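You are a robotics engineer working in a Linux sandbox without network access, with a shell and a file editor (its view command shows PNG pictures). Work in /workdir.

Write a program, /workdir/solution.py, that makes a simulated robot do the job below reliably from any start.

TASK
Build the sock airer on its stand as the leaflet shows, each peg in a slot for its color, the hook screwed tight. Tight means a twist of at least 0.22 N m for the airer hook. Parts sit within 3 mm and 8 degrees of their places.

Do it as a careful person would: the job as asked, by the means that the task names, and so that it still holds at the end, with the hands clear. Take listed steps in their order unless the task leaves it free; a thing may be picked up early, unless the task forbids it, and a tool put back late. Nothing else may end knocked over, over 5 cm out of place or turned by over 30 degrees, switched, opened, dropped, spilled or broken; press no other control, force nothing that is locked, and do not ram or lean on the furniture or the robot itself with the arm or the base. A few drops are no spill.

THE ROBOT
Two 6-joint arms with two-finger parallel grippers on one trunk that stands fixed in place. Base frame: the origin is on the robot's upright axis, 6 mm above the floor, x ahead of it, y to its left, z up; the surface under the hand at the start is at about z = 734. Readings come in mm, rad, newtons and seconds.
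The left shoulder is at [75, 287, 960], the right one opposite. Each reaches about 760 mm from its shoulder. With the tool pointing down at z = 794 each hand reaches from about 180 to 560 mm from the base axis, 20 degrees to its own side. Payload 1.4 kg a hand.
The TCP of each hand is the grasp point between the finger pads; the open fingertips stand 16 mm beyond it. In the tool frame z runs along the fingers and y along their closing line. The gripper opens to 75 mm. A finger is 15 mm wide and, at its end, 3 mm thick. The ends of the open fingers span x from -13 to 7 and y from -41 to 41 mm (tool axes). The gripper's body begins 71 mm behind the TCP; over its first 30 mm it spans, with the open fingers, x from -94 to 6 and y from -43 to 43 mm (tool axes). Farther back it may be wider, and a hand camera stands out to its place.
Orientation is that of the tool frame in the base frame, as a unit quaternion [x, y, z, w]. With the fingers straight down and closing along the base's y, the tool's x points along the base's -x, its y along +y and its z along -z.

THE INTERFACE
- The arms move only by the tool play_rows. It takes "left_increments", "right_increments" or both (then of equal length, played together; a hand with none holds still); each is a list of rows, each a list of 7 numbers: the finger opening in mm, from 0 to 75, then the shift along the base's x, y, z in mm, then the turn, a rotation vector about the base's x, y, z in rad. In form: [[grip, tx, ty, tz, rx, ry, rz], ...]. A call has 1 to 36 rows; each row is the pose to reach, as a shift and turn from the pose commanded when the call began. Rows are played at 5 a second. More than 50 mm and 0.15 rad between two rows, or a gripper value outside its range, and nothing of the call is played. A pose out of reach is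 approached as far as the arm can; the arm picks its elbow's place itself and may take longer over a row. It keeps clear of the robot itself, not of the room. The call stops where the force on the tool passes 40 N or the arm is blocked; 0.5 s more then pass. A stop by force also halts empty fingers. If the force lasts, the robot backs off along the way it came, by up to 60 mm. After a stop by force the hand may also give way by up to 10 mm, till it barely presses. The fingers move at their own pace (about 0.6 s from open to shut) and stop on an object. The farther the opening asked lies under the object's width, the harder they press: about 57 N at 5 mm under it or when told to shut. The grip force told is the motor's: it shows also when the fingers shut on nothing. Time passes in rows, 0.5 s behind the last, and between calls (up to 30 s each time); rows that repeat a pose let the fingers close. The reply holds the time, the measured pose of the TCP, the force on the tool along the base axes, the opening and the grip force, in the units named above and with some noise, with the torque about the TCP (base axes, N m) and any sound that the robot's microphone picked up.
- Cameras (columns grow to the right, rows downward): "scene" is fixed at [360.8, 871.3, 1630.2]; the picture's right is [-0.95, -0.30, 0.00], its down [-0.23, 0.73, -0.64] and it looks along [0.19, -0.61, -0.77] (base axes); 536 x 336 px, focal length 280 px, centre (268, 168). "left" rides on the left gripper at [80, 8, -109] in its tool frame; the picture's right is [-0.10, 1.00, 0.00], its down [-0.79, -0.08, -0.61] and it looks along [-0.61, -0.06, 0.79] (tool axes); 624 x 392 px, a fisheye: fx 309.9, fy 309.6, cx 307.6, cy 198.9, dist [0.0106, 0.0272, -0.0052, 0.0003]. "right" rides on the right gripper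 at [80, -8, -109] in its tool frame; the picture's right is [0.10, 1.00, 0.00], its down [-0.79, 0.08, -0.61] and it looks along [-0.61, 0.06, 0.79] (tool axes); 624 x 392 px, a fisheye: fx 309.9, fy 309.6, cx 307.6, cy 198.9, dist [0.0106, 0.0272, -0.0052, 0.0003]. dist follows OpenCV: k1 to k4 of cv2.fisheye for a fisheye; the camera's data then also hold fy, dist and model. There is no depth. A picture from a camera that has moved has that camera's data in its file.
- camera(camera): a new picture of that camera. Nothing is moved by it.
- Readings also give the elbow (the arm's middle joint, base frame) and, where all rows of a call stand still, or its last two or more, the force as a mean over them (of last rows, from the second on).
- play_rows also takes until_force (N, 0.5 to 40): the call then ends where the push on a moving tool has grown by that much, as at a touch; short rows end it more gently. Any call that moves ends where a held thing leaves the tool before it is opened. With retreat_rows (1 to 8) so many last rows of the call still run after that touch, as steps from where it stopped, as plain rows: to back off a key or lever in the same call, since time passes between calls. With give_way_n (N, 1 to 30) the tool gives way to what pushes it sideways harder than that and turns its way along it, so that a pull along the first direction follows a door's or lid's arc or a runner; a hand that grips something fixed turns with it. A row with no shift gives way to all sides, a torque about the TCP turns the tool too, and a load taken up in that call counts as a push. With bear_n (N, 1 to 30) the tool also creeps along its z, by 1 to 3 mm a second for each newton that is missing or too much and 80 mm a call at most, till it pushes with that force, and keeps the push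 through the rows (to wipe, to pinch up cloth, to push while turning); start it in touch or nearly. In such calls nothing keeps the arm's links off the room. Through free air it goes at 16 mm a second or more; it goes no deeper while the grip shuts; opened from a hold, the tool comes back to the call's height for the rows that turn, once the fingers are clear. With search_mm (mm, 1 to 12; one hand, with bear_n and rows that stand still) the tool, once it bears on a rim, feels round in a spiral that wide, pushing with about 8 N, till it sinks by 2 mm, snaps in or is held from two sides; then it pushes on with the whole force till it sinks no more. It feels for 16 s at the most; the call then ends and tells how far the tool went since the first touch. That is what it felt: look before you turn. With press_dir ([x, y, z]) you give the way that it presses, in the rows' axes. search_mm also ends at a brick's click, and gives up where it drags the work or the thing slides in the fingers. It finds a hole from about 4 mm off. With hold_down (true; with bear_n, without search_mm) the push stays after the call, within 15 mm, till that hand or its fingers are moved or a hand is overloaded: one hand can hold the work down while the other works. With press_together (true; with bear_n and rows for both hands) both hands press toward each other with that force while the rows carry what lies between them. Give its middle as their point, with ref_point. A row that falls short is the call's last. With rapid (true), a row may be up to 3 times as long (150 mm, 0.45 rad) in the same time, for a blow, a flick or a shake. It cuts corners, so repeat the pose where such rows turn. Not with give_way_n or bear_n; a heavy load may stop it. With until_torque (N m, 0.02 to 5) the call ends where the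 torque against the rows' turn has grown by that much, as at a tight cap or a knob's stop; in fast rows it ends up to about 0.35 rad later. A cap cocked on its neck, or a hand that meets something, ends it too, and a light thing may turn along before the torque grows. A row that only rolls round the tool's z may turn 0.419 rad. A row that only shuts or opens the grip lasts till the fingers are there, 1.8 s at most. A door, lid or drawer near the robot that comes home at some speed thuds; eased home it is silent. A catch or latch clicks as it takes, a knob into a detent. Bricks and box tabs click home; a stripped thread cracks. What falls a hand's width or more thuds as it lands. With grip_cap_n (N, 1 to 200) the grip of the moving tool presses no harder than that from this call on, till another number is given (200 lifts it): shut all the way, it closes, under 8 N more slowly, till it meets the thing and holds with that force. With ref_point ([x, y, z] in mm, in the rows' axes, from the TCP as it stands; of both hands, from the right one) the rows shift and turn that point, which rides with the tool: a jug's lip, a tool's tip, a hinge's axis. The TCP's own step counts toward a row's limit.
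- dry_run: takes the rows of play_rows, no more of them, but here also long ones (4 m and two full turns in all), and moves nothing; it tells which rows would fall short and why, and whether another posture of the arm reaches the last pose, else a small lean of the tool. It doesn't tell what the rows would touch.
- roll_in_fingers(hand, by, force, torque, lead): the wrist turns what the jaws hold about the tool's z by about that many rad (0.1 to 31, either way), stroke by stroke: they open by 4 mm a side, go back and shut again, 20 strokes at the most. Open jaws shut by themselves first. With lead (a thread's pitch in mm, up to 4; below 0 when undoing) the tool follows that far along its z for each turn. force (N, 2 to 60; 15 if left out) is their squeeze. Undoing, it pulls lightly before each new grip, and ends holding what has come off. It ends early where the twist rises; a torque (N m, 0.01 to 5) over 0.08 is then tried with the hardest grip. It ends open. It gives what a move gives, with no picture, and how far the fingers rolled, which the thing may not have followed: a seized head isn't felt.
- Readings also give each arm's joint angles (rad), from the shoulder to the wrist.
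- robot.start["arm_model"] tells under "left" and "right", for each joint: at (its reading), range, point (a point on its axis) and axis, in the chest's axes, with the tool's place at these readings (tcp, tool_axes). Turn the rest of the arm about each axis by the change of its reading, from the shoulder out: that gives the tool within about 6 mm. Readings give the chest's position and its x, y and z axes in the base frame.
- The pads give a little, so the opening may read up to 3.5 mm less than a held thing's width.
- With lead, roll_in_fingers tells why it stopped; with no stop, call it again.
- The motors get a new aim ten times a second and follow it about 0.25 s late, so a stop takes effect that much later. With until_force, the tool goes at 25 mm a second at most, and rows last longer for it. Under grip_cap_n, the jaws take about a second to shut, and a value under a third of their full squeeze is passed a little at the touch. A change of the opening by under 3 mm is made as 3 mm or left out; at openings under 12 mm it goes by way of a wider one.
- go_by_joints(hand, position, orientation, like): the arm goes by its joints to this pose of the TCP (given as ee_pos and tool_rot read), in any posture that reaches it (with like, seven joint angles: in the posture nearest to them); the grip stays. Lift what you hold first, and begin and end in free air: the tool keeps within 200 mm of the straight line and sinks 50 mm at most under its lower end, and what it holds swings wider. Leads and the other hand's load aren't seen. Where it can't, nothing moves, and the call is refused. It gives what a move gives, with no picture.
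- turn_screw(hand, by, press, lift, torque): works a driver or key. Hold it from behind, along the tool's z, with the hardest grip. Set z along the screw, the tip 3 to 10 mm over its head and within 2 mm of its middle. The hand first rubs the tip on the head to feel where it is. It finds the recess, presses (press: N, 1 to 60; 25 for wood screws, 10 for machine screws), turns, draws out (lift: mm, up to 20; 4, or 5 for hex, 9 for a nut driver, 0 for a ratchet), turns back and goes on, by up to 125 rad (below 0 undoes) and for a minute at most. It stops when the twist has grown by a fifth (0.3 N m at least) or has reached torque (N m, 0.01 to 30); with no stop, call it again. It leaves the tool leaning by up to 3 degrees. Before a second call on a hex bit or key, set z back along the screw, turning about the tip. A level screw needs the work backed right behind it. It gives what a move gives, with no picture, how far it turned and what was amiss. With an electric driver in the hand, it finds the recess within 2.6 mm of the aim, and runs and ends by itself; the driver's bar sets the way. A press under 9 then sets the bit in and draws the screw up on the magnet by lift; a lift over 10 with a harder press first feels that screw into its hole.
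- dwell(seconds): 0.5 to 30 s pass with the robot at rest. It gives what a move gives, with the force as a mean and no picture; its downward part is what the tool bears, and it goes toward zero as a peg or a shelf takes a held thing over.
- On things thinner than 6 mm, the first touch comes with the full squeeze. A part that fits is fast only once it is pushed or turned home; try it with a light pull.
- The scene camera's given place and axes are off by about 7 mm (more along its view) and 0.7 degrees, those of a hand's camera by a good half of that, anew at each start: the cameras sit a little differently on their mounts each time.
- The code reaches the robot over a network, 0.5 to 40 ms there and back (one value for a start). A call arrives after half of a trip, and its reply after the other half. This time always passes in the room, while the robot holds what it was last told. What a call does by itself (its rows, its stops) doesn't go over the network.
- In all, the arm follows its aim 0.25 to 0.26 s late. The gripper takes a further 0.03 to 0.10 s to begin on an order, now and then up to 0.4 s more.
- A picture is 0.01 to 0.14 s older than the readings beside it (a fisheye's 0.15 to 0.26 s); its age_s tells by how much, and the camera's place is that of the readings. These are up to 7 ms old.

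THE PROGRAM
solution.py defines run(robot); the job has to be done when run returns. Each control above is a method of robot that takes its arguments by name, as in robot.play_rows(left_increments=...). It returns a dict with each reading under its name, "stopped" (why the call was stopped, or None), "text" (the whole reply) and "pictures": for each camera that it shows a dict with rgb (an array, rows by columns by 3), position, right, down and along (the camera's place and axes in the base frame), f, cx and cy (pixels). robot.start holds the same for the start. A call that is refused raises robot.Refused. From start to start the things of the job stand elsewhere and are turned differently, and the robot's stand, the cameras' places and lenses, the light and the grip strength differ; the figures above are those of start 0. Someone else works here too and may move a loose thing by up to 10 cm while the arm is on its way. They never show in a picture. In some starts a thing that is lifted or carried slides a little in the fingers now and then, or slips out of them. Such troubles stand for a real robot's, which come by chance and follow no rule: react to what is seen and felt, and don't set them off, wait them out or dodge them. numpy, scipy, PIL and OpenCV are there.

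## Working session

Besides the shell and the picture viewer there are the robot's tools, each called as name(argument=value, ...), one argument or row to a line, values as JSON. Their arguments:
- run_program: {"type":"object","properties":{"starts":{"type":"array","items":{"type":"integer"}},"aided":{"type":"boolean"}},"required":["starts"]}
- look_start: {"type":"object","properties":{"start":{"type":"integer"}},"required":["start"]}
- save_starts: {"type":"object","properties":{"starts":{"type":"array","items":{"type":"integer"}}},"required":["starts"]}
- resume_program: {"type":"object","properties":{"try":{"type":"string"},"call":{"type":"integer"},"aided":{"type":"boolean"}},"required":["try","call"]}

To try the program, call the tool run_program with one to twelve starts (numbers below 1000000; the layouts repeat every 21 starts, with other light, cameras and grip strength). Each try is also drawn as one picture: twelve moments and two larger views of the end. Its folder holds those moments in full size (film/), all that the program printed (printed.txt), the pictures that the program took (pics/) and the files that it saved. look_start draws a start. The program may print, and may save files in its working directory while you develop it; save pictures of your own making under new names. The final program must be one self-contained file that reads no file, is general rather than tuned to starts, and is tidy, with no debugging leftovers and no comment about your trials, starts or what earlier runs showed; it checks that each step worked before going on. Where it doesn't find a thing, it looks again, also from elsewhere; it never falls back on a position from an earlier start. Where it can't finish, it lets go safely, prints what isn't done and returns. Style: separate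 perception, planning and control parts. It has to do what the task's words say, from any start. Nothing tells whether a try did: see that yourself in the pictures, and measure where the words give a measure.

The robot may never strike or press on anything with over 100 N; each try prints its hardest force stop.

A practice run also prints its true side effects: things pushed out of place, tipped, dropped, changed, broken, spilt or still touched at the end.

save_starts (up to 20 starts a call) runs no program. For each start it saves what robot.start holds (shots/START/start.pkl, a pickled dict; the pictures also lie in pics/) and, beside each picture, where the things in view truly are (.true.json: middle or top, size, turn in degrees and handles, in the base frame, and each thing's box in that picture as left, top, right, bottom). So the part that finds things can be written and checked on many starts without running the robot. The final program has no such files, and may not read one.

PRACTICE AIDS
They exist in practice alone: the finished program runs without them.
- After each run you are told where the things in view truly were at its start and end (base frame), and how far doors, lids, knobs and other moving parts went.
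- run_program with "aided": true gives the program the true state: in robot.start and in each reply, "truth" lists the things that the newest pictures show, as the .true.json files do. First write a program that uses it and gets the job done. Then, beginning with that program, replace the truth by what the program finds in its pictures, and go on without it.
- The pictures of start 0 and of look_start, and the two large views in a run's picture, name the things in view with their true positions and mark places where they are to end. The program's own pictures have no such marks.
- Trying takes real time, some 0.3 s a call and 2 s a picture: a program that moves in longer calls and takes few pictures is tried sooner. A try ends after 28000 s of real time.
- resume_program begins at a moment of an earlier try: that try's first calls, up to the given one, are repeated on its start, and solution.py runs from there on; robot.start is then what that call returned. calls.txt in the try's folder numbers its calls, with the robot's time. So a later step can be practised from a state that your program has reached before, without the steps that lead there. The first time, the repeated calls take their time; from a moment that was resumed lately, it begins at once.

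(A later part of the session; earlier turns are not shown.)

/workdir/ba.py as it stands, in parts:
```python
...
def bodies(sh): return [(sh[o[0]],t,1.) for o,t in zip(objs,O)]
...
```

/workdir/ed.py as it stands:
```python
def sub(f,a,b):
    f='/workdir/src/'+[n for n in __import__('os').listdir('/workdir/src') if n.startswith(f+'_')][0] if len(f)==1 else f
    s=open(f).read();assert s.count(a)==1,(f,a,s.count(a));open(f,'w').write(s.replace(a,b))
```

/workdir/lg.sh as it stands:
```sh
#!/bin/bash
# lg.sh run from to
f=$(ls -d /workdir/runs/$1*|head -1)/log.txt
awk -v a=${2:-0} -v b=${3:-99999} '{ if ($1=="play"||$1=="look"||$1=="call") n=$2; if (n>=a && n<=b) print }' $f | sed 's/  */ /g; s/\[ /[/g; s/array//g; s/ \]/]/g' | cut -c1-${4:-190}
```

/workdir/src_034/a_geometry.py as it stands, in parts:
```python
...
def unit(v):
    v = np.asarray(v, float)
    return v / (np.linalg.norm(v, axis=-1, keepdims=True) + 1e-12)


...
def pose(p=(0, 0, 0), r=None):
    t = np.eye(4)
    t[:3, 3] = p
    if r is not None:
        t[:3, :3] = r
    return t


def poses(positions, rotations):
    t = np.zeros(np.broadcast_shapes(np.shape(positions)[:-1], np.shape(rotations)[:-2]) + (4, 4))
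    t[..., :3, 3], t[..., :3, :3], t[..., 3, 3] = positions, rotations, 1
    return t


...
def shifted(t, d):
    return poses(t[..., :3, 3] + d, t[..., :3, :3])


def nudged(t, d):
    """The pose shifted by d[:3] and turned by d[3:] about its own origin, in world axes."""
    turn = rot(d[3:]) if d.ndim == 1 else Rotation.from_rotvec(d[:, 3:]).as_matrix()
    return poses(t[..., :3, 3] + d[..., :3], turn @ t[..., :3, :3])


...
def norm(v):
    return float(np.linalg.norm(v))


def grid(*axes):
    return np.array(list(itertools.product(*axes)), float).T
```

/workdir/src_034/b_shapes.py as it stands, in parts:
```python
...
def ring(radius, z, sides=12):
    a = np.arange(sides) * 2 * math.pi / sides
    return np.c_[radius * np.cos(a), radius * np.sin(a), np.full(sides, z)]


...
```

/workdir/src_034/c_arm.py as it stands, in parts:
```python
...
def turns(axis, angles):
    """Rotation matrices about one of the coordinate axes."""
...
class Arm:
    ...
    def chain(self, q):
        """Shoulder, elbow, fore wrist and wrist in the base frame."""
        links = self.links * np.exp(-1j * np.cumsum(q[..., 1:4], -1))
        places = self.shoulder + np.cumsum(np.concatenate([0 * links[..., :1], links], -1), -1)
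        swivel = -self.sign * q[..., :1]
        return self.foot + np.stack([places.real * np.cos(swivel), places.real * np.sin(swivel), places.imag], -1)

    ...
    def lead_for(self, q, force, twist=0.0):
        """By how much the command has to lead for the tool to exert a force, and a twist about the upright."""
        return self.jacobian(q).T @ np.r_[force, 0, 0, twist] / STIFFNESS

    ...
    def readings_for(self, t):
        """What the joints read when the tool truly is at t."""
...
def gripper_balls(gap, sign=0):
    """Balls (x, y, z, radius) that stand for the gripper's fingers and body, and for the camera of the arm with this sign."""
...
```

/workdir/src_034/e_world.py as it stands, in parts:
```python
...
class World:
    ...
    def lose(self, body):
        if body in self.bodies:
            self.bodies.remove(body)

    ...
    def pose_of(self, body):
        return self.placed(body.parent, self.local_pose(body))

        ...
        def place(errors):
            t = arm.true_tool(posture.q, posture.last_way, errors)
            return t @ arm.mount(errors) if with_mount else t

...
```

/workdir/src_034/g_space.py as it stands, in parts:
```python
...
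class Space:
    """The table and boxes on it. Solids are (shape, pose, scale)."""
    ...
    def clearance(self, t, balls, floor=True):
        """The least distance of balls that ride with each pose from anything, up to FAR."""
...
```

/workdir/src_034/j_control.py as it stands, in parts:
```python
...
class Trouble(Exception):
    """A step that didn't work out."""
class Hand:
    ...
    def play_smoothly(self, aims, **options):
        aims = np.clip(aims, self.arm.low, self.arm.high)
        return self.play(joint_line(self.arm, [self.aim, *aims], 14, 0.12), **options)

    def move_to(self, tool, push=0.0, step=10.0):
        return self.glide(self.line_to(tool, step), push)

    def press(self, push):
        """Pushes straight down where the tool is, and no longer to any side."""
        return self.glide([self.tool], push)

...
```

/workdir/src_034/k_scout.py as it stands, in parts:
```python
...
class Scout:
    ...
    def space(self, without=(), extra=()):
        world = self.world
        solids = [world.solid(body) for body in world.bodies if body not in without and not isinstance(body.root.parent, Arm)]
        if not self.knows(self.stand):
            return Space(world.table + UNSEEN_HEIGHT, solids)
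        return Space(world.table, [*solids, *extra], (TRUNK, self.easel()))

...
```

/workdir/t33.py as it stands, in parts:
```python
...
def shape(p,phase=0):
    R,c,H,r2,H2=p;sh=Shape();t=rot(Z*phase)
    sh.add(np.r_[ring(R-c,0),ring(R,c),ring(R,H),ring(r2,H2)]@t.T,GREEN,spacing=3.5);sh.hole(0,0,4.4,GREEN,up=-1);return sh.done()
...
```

```bash
cd /workdir && ./lg.sh 035 | grep -v "truth\|look" | head -24; echo ...; ./lg.sh 035 | grep "^T\|^z\|call\|until" | cut -c1-150 | tail -n +6 | head -70 | awk '/^z/{z=$2} /until/{g=$0; getline; print substr(z,1,5), substr(g,index(g,"tw")), $0}' | sed "s/{'until_torque': 0.2}//" | cut -c1-200
```

```text
diverged [-0. -0. 0. -0. 0. -0.] 28.6
T [([496.0, 72.0, 829.0], -96.0, 0), ([501.0, 74.0, 897.0], -14.0, 1)] tool yaw -16.5
 play 365 2 0.4s tool [489.2 99.8 878.] f [0.4 0.8 -1.] tw -0.01/0.05 F [-0.9 -1.5 2.] gap 28.6 
 play 366 3 1.1s tool [484.2 85.5 874.8] f [-0.2 -1.4 -2.6] tw -0.06/-0.04 F [-3.3 -3.4 1.8] gap 28.6 
 play 367 1 0.9s tool [487.2 84.7 877.3] f [1. 0.2 -2.1] tw 0.11/0.02 F [0.9 1. 1.3] gap 28.6 
 call 368 play_rows None heard: thud
 play 368 3 1.3s tool [484.9 83.5 873.1] f [0.6 0.1 -1.5] tw 0.13/-0.00 F [0.2 -0.4 -0.7] gap 59.5 
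 play 369 18 4.1s tool [490.4 65.9 868.1] f [-0.6 -0.9 0.8] tw 0.07/0.04 F [-4.4 -2.6 0.4] gap 59.5 
 play 371 1 1.9s tool [492.5 65.8 869.4] f [-0.7 -1. 0.9] tw 0.18/0.07 F [-5.7 -2.9 -0.3] gap 59.5 
 play 372 3 1.3s tool [492.6 66.1 869.8] f [-0.3 -0.4 0.6] tw 0.06/0.02 F [-0.7 -1.4 0.] gap 21.6 
z 43.0
T [([496.0, 72.0, 829.0], -96.0, 0), ([480.0, 193.0, 743.0], 109.0, 96)] tool yaw 83.4
 play 375 50 11.1s tool [480.1 74.3 856.4] f [0.7 0.1 -0.3] tw -0.01/-0.03 F [-3.2 -5.4 -0.6] gap 21.6 {'until_torque': 0.2} 
T [([496.0, 72.0, 829.0], -96.0, 0), ([480.0, 193.0, 743.0], 109.0, 96)] tool yaw -16.1
 play 377 3 1.3s tool [480. 73.8 854.4] f [0.1 0.1 -0.] tw -0.02/-0.02 F [-0.2 -1.8 -0.4] gap 59.5 
 play 378 19 4.4s tool [491.9 65.4 869.5] f [-0.1 -0.3 0.2] tw 0.09/0.07 F [-4.2 -2.4 -0.3] gap 59.5 
 play 380 3 2.4s tool [492.6 65.3 868.8] f [-0.1 -0.3 0.2] tw 0.10/-0.00 F [-0.6 0.1 -0.1] gap 21.6 
z 43.0
T [([496.0, 72.0, 829.0], -96.0, 0), ([480.0, 193.0, 743.0], 109.0, 96)] tool yaw 83.6
 play 383 50 11.8s tool [480.1 74.1 857.2] f [0.2 -0. -0.5] tw -0.08/0.01 F [-1.4 -2.4 -0.8] gap 21.6 {'until_torque': 0.2} 
T [([496.0, 72.0, 829.0], -96.0, 0), ([480.0, 193.0, 743.0], 109.0, 96)] tool yaw -16.0
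 play 385 3 1.4s tool [478.4 73.2 853.3] f [-0.4 -0.2 0.6] tw -0.00/-0.06 F [0.3 -0.5 -0.6] gap 59.5 
 play 386 19 4.3s tool [491.5 66.8 871.2] f [-0.3 -0.7 0.6] tw 0.10/0.02 F [3.4 1.9 0.6] gap 59.5 
 play 388 1 1.8s tool [493. 65.2 868.9] f [-0.1 -0.4 0.3] tw 0.09/-0.00 F [-2.7 -1.6 -1.] gap 59.5 
...
43.0 tw -0.08/0.01 F [-1.4 -2.4 -0.8] gap 21.6   T [([496.0, 72.0, 829.0], -96.0, 0), ([480.0, 193.0, 743.0], 109.0, 96)] tool yaw -16.0
43.0 tw 0.01/-0.02 F [-4.1 -5.8 -0.5] gap 21.6   T [([496.0, 72.0, 829.0], -96.0, 0), ([480.0, 193.0, 743.0], 109.0, 96)] tool yaw -16.3
43.0 tw 0.02/-0.00 F [-1.6 -2.2 -0.5] gap 21.6   T [([496.0, 72.0, 829.0], -96.0, 0), ([480.0, 193.0, 743.0], 109.0, 96)] tool yaw -16.0
43.0 tw -0.05/-0.01 F [-1.4 -1.9 -0.6] gap 21.6   T [([496.0, 72.0, 829.0], -96.0, 0), ([480.0, 193.0, 743.0], 109.0, 96)] tool yaw -16.0
43.0 tw -0.15/-0.01 F [1.5 1.2 -0.3] gap 21.6   T [([496.0, 72.0, 829.0], -96.0, 0), ([480.0, 193.0, 743.0], 109.0, 96)] tool yaw -15.9
43.0 tw -0.01/-0.02 F [-4. -4.9 -1.3] gap 21.6   T [([496.0, 72.0, 829.0], -96.0, 0), ([480.0, 193.0, 743.0], 109.0, 96)] tool yaw -16.2
43.0 tw -0.06/-0.03 F [-4. -6.7 -0.8] gap 20.4   T [([496.0, 72.0, 829.0], -96.0, 0), ([480.0, 193.0, 743.0], 109.0, 96)] tool yaw -16.0
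43.0 tw -0.04/-0.03 F [-1.6 -2.6 -0.3] gap 20.4   T [([496.0, 72.0, 829.0], -96.0, 0), ([480.0, 193.0, 743.0], 109.0, 96)] tool yaw -16.0
43.0 tw -0.07/-0.06 F [2.4 1.9 0.1] gap 20.4   T [([496.0, 72.0, 829.0], -96.0, 0), ([480.0, 193.0, 743.0], 109.0, 96)] tool yaw -16.1
43.0 tw -0.04/-0.02 F [-4.5 -5.8 -1.2] gap 20.4   T [([496.0, 72.0, 829.0], -96.0, 0), ([480.0, 193.0, 743.0], 109.0, 96)] tool yaw -16.3
43.0 tw 0.04/-0.01 F [-3.8 -5.3 -0.5] gap 20.4   T [([496.0, 72.0, 829.0], -96.0, 0), ([480.0, 193.0, 743.0], 109.0, 96)] tool yaw -16.3
43.0 tw -0.08/0.03 F [-1.9 -2.1 -0.5] gap 20.4   T [([496.0, 72.0, 829.0], -96.0, 0), ([480.0, 193.0, 743.0], 109.0, 96)] tool yaw -16.1
43.0 tw -0.09/-0.07 F [3. 2.9 0.7] gap 20.6   T [([496.0, 72.0, 829.0], -96.0, 0), ([480.0, 193.0, 743.0], 109.0, 96)] tool yaw -16.0
43.0 tw 0.00/-0.03 F [-4.1 -5. -0.2] gap 20.4   T [([496.0, 72.0, 829.0], -96.0, 0), ([480.0, 193.0, 743.0], 109.0, 96)] tool yaw -16.5
43.0 tw -0.03/0.01 F [-1.6 -2.3 0.3] gap 20.4   T [([496.0, 72.0, 829.0], -96.0, 0), ([480.0, 193.0, 743.0], 109.0, 96)] tool yaw -16.2
43.0 tw -0.14/-0.02 F [3.4 4.9 0.] gap 20.6   T [([496.0, 72.0, 829.0], -96.0, 0), ([480.0, 193.0, 743.0], 109.0, 96)] tool yaw -16.0
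43.0 tw -0.07/-0.04 F [-1.2 -2.5 0.2] gap 20.6   T [([496.0, 72.0, 829.0], -96.0, 0), ([480.0, 193.0, 743.0], 109.0, 96)] tool yaw -16.0
```

```bash
cd /workdir && python3 - <<'EOF'
from ed import sub
sub('e','''    sigma: np.ndarray = None

    @property
    def root''','''    sigma: np.ndarray = None
    last_place: np.ndarray = None

    @property
    def root''')
sub('e','''        if body in self.bodies:
            self.bodies.remove(body)
''','''        if body in self.bodies:
            body.last_place = self.pose_of(body)[:3, 3]
            self.bodies.remove(body)
''')
sub('j','''            self.aim = q if trouble else part[-1]
            if trouble:
''','''            self.aim = q if trouble else part[-1]
            if self.held and self.gap < self.held_width - 4.5:
                body, self.held = self.held, None
                self.world.lose(body)
                raise Trouble(f'the {body.name} slipped out of the fingers')
            if trouble:
''')
sub('j','''    def rub(self, tool, widest=5.0):
        """Circles about a pose under a light push until the tool sinks. Tells whether it did."""
        self.press(3.0)
        height, turn = self.tool[2, 3], np.arange(1, 9) / 8
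        centre = pose(np.r_[tool[:2, 3], height], tool[:3, :3])
        for lap in range(2, 12):
            circle = (lap + turn) * np.exp(2j * math.pi * turn)
            q = self.arm.readings_for(np.array([self.tool, *shifted(centre, np.c_[circle.real, circle.imag, 0 * turn])]))
            self.play_smoothly(self.q + q[1:] - q[0] + self.arm.lead_for(self.q, -3.5 * Z))
            if self.tool[2, 3] < height - 3.5 or norm((self.tool - centre)[:2, 3]) > widest:
                break
        return self.tool[2, 3] < height - 3.5''','''    def rub(self, tool, push, widest):
        """Circles about a pose under a light push until the tool sinks or has strayed that far."""
        self.press(push)
        height, turn = self.tool[2, 3], np.arange(1, 9) / 8
        centre = pose(np.r_[tool[:2, 3], height], tool[:3, :3])
        for lap in range(2, 12):
            circle = (lap + turn) * np.exp(2j * math.pi * turn)
            q = self.arm.readings_for(np.array([self.tool, *shifted(centre, np.c_[circle.real, circle.imag, 0 * turn])]))
            self.play_smoothly(self.q + q[1:] - q[0] + self.arm.lead_for(self.q, -push * Z))
            if self.tool[2, 3] < height - 3.5 or norm((self.tool - centre)[:2, 3]) > widest:
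                break

    def is_caught(self):
        """Tells whether the tool stays put when it pulls lightly to either side."""
        start, q = self.tool, self.q
        for pull in (2, 3, 4, -2, -3, -4):
            self.play_smoothly(np.array([q + self.arm.lead_for(q, pull * start[:3, 1] - 1.5 * Z)]))
            if abs((self.tool - start)[:3, 3] @ start[:3, 1]) > 5:
                return False
        self.play_smoothly(np.array([q + self.arm.lead_for(q, -1.5 * Z)]))
        return True

    def rise(self, height):
        return self.move_to(shifted(self.tool, Z * height), -1.0 if self.held else 0.0)''')
EOF
cat > src/h_grasps.py <<'EOF'
# =============================================================================
# Planning 2: ways to hold a part, and which of them take it from where it is to where it belongs.
# =============================================================================

JAW_PLAY, HOOK_PLAY, HOVER = 12.0, 30.0, 22.0
TIP_REACH, TIP_HALF_WIDTH, MOST_TILT = 15.5, 6.0, 64
REGRASP_COST, MOST_LEGS = 3.0, 3


@dataclass
class Grasps:
    """Tool poses in the part's frame, what speaks against each, and the part's width between the pads."""
    tools: np.ndarray
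    costs: np.ndarray
    widths: np.ndarray

    @staticmethod
    def of(found):
        return Grasps(*(np.array([one[k] for one in found]) for k in range(3)))


def pinches(point, closing, width, rooms, cost=0.0, step=4):
    """Pinches about a point, tilted about the closing line. For each (up, room), the tips stay within that room under the point."""
    up = unit(rooms[0][0] - closing * (closing @ rooms[0][0]))
    for y, tilt in itertools.product((closing, -closing), np.arange(-MOST_TILT, MOST_TILT + 1, step) * DEG):
        r = np.c_[np.cross(y, -up), y, -up] @ rot(Y * tilt)
        backs = [TIP_REACH + (TIP_HALF_WIDTH * abs(way @ r[:, 0]) - room) / -(way @ r[:, 2]) for way, room in rooms if way @ r[:, 2] < -0.4]
        yield pose(point - max([3.0, *backs]) * r[:, 2], r), cost + 0.8 * (tilt + 10 * DEG) ** 2, width


def pinches_of(shape, scale, up):
    """How a part can be pinched while this direction of its frame points up."""
    found = []
    if shape is HOOK:
        point, width, on_face = scale * Z * KNOB_HEIGHT / 2, 1.93 * scale * KNOB_RADIUS, (Z, scale * KNOB_HEIGHT / 2 - 3)
        if up[2] > UPRIGHT:
            for closing in ring(1, 0)[2:5]:
                found += pinches(point, closing, width, [on_face])
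        else:
            found += pinches(point, unit(np.cross(up, Z)), width, [(up, scale * KNOB_RADIUS - 5), on_face])
    elif shape in PEGS.values():
        size = scale * np.array(CAP)
        for k, closing in enumerate((X, Y)):
            if abs(up[k]) < 0.75:
                rooms = [(up, size[1 - k] / 2 - 2)] * int(up[2] < UPRIGHT) + [(Z, size[2] / 2 - 3.5)]
                found += pinches(Z * size[2] / 2, closing, size[k], rooms, cost=1 - k)
    elif abs(up[1]) < up[2]:
        size = scale * (shape.bounds[0, 1] - shape.bounds[0, 0])
        for x in np.linspace(9 - size[0] / 2, size[0] / 2 - 9, 2 * round(size[0] / 30) + 1):
            found += pinches(np.array([x, 0, size[2] / 2]), Y, size[1], [(up, size[2] / 2 - 2)], (x / 110) ** 2, 8)
    alone = Space(-np.inf, [(shape, np.eye(4), scale)], fixtures=())
    return [one for one in found if alone.clearance(one[0], gripper_balls(one[2] + JAW_PLAY)) > 1.5]


@dataclass(eq=False)
class Station:
    """Where a part is taken or let go."""
    parent: object  # None is the table; an arm already holds the part
    local: np.ndarray
    place: np.ndarray
    depth: float = 0.0  # over which pins or a slot guide the part
    cost: float = 0.0
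    play: float = JAW_PLAY
    body: Body = None
    turn: float = 0.0  # that the part has to be given there, clockwise
    rest: np.ndarray = None  # where it comes to rest on its parent

    @property
    def lift(self):
        return self.depth + HOVER


@dataclass
class Leg:
    arm: Arm
    grasp: np.ndarray
    width: float
    source: Station
    goal: Station


def strain(arm, tools):
    """What speaks against these tool poses; infinite out of reach."""
    q = arm.readings_for(tools)
    slack = arm.slack(q)
    wrist = np.linalg.norm((arm.chain(q)[..., 3, :] - arm.foot)[..., :2], axis=-1)
    cost = 2 * np.maximum(0, 0.9 - q[..., 2]) + 3 * np.maximum(0, 0.25 - slack) + 0.3 * (q[..., 4] - math.pi / 2) ** 2
    return np.where((slack > 0.05) & (wrist > 170), cost, np.inf)


def room_for(space, arm, tool, gap, lift):
    """The gripper's clearance at a pose and straight above it. The fingertips may come a little closer."""
    balls = gripper_balls(gap, arm.sign)
    tips = balls[:, 2] > 8
    room = space.clearance(tool, balls[tips]) + 1
    for height in np.linspace(0, lift, 2 + int(lift / 25)):
        if room > 0:
            room = min(room, space.clearance(shifted(tool, Z * height), balls[~tips]))
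    return room


def cheapest_chain(table, first, between, last, direct):
    """The cost and the (station, way, station) legs of the best chain in a table of costs by station and way of holding."""
    rows, arrived, trail, best = first, np.zeros(len(first)), [], (np.inf, [])
    for _ in range(MOST_LEGS):
        options = arrived[:, None] + table[rows]
        holding, origin = options.min(0), rows[options.argmin(0)]
        ends = holding + table[last]
        if ends.min() < best[0] and (trail or direct):
            goal, way = np.unravel_index(ends.argmin(), ends.shape)
            legs = [(origin[way], way, last[goal])]
            for earlier_origin, ways in trail[::-1]:
                way = ways[legs[0][0] - between[0]]
                legs.insert(0, (earlier_origin[way], way, legs[0][0]))
            best = ends.min(), legs
        if not len(between) or best[0] < holding.min() + REGRASP_COST:
            break
        options = holding + table[between]
        trail.append((origin, options.argmin(1)))
        rows, arrived = between, options.min(1) + REGRASP_COST
    return best


def plan_route(arms, grasps, space, sources, goals, stops=(), later_space=None):
    """The cost and the legs of the best way from a source to a goal, by way of stops where needed.

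    A source on an arm is held with the last of the grasps.
    With a later space, the part has to go to a stop first, and all but its first pick-up has to fit into that space.
    """
    if not goals or not sources or not len(grasps.tools):
        return np.inf, []
    stations, count, checked = [*sources, *goals, *stops], len(grasps.tools), set()
    first, last, between = np.split(np.arange(len(stations)), [len(sources), len(sources) + len(goals)])
    table = np.empty((len(stations), len(arms) * count))
    for row, station in zip(table, stations):
        turned = [nudged(station.place, np.r_[0, 0, 0, -Z * turn]) for turn in np.linspace(0, station.turn, 4 if station.turn else 1)]
        tools = np.array([shifted(station.place, Z * station.lift), *turned])[:, None] @ grasps.tools
        row[:] = np.concatenate([strain(arm, tools).max(0) + grasps.costs / 2 for arm in arms]) + station.cost
        if isinstance(station.parent, Arm):
            way = (arms.index(station.parent) + 1) * count - 1
            row[:], row[way] = np.inf, 0
            checked.add((0, way))
    while True:
        cost, legs = cheapest_chain(table, first, between, last, direct=not later_space)
        unchecked = {(k, way) for a, way, b in legs for k in (a, b)} - checked
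        if not unchecked:
            return cost, [Leg(arms[way // count], grasps.tools[way % count], grasps.widths[way % count], stations[a], stations[b])
                          for a, way, b in legs]
        checked |= unchecked
        for k, way in unchecked:
            station, (arm, grasp) = stations[k], divmod(way, count)
            room = room_for(space if k in first else later_space or space, arms[arm], station.place @ grasps.tools[grasp],
                            grasps.widths[grasp] + station.play, station.lift)
            table[k, way] += 0.12 * max(0, 10 - room) if room > 2 else np.inf


def plan_strokes(arms, space, centre, scale):
    """For the knob of a hook at this place: the arm, the grasp and the run of yaws that turn it farthest at one go."""
    yaws, best = np.arange(0, 360, 6) * DEG, (-np.inf, None)
    for arm, (grasp, cost, width) in itertools.product(arms, pinches_of(HOOK, scale, Z)):
        if grasp[1, 1] < 0.99:
            continue
        tools = poses(centre, turns(2, yaws)) @ grasp
        free = strain(arm, tools) < 1.45
        free[free] = [room_for(space, arm, tool, width + HOOK_PLAY, 0) > 2 for tool in tools[free]]
        runs = [np.argmin(np.r_[np.roll(free, -k), False]) for k in range(len(yaws))]
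        k = np.argmax(runs)
        span = (runs[k] - 1) * yaws[1]
        if span > 0.6 and min(span, math.pi) - cost > best[0]:
            spare = max(0, span - math.pi - 0.2) / 2
            best = min(span, math.pi) - cost, (arm, grasp, width, yaws[k] + spare, yaws[k] + span - spare)
    return best[1]


def plan_touch(arms, space, points, way=np.zeros(3)):
    """The arm and the pose in which shut fingers best touch one of the points from above and can follow a way from there."""
    pitch, lean, roll = grid(np.arange(-8, 65, 6) * DEG, np.arange(-30, 31, 15) * DEG, np.arange(-90, 91, 45) * DEG)
    options = []
    for arm, (rank, point) in itertools.product(arms, enumerate(points)):
        r = turns(2, math.atan2(*(point - arm.foot)[1::-1])) @ turns(1, -pitch) @ turns(0, lean) @ turns(2, roll) @ DOWN
        tools = poses(point + np.outer(np.abs(r[:, 2]) @ (TIP_HALF_WIDTH, 2, 0), Z) - (TIP_REACH - 0.5) * r[..., 2], r)
        costs = strain(arm, shifted(tools, np.array([0 * Z, Z * HOVER, way, way + Z * HOVER])[:, None])).max(0)
        costs += 0.15 * rank + 1 + r[:, 2, 2] + 0.2 * np.abs(roll)
        options += [(cost, arm, tool) for cost, tool in zip(costs, tools) if np.isfinite(cost)]
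    for _, arm, tool in sorted(options, key=lambda option: option[0]):
        balls = gripper_balls(0, arm.sign)
        path = shifted(tool, np.r_[np.linspace(0 * Z, way, 2 + int(norm(way) / 20)), [Z * HOVER, way + Z * HOVER]])
        if all(space.clearance(one, balls[balls[:, 2] < 3]) > 3.5 for one in path):
            return arm, tool
    return None


def free_places(top, room, balls, attitudes, near, count):
    """Poses for a part on the table, picked from all over the cells that have room; with each, the room it leaves."""
    rng = np.random.default_rng(0)
    cells = np.argwhere(room > 30)
    if not len(cells):
        return []
    centres = top.xy[tuple(cells[rng.integers(len(cells), size=60 * count)].T)]
    places = (poses(np.c_[centres, np.zeros(len(centres))], turns(2, rng.uniform(0, 2 * math.pi, len(centres))))
              @ np.array(attitudes)[rng.integers(len(attitudes), size=len(centres))])
    points = np.einsum('nij,kj->nki', places[:, :2, :3], balls[:, :3]) + places[:, None, :2, 3]
    left = room[top.cells(points @ (1, 1j))].min(1)
    order = np.argsort(np.linalg.norm(centres - near[:2], axis=1) * rng.uniform(0.1, 1, len(centres)) + 1e6 * (left < 18))
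    return [(places[k], left[k]) for k in order[:count] if left[k] >= 18]


def slides(room_at, points, step=15.0, farthest=330.0):
    """Where points on the table can be slid to in one straight move or two: (first move, whole shift, cost) for each place."""
    lengths = np.arange(1, farthest / step) * step
    moves = ring(1, 0, 24)[:, None] * lengths[:, None]
    least = np.minimum(room_at(points) - 2, 12)

    def reachable(origin):
        needed = np.minimum(least + 0.04 * (norm(origin) + lengths[:, None]), 12)
        return moves[np.cumprod((room_at(points + origin + moves[:, :, None]) > needed).all(2), axis=1) > 0]

    found, firsts = {}, reachable(np.zeros(3))
    for first, second in [(first, np.zeros(3)) for first in firsts] + [(first, second) for first in firsts[::3] for second in reachable(first)[::2]]:
        cost, cell = (norm(first) + norm(second) + 60 * second.any()) / 100, tuple(((first + second) / (2 * step)).round())
        if cell not in found or cost < found[cell][2]:
            found[cell] = first, first + second, cost
    return list(found.values())
EOF
python3 - <<'EOF'
import sys;sys.path.insert(0,'/workdir')
from ed import sub
sub('a',"DOWN = np.diag([-1.0, 1.0, -1.0])\n","DOWN = np.diag([-1.0, 1.0, -1.0])\nUPRIGHT = 0.8  # the cosine of the tilt up to which a part counts as upright\n")
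sub('f',"r[2, 2] > 0.8:","r[2, 2] > UPRIGHT:")
EOF
```

```text
(no output)
```

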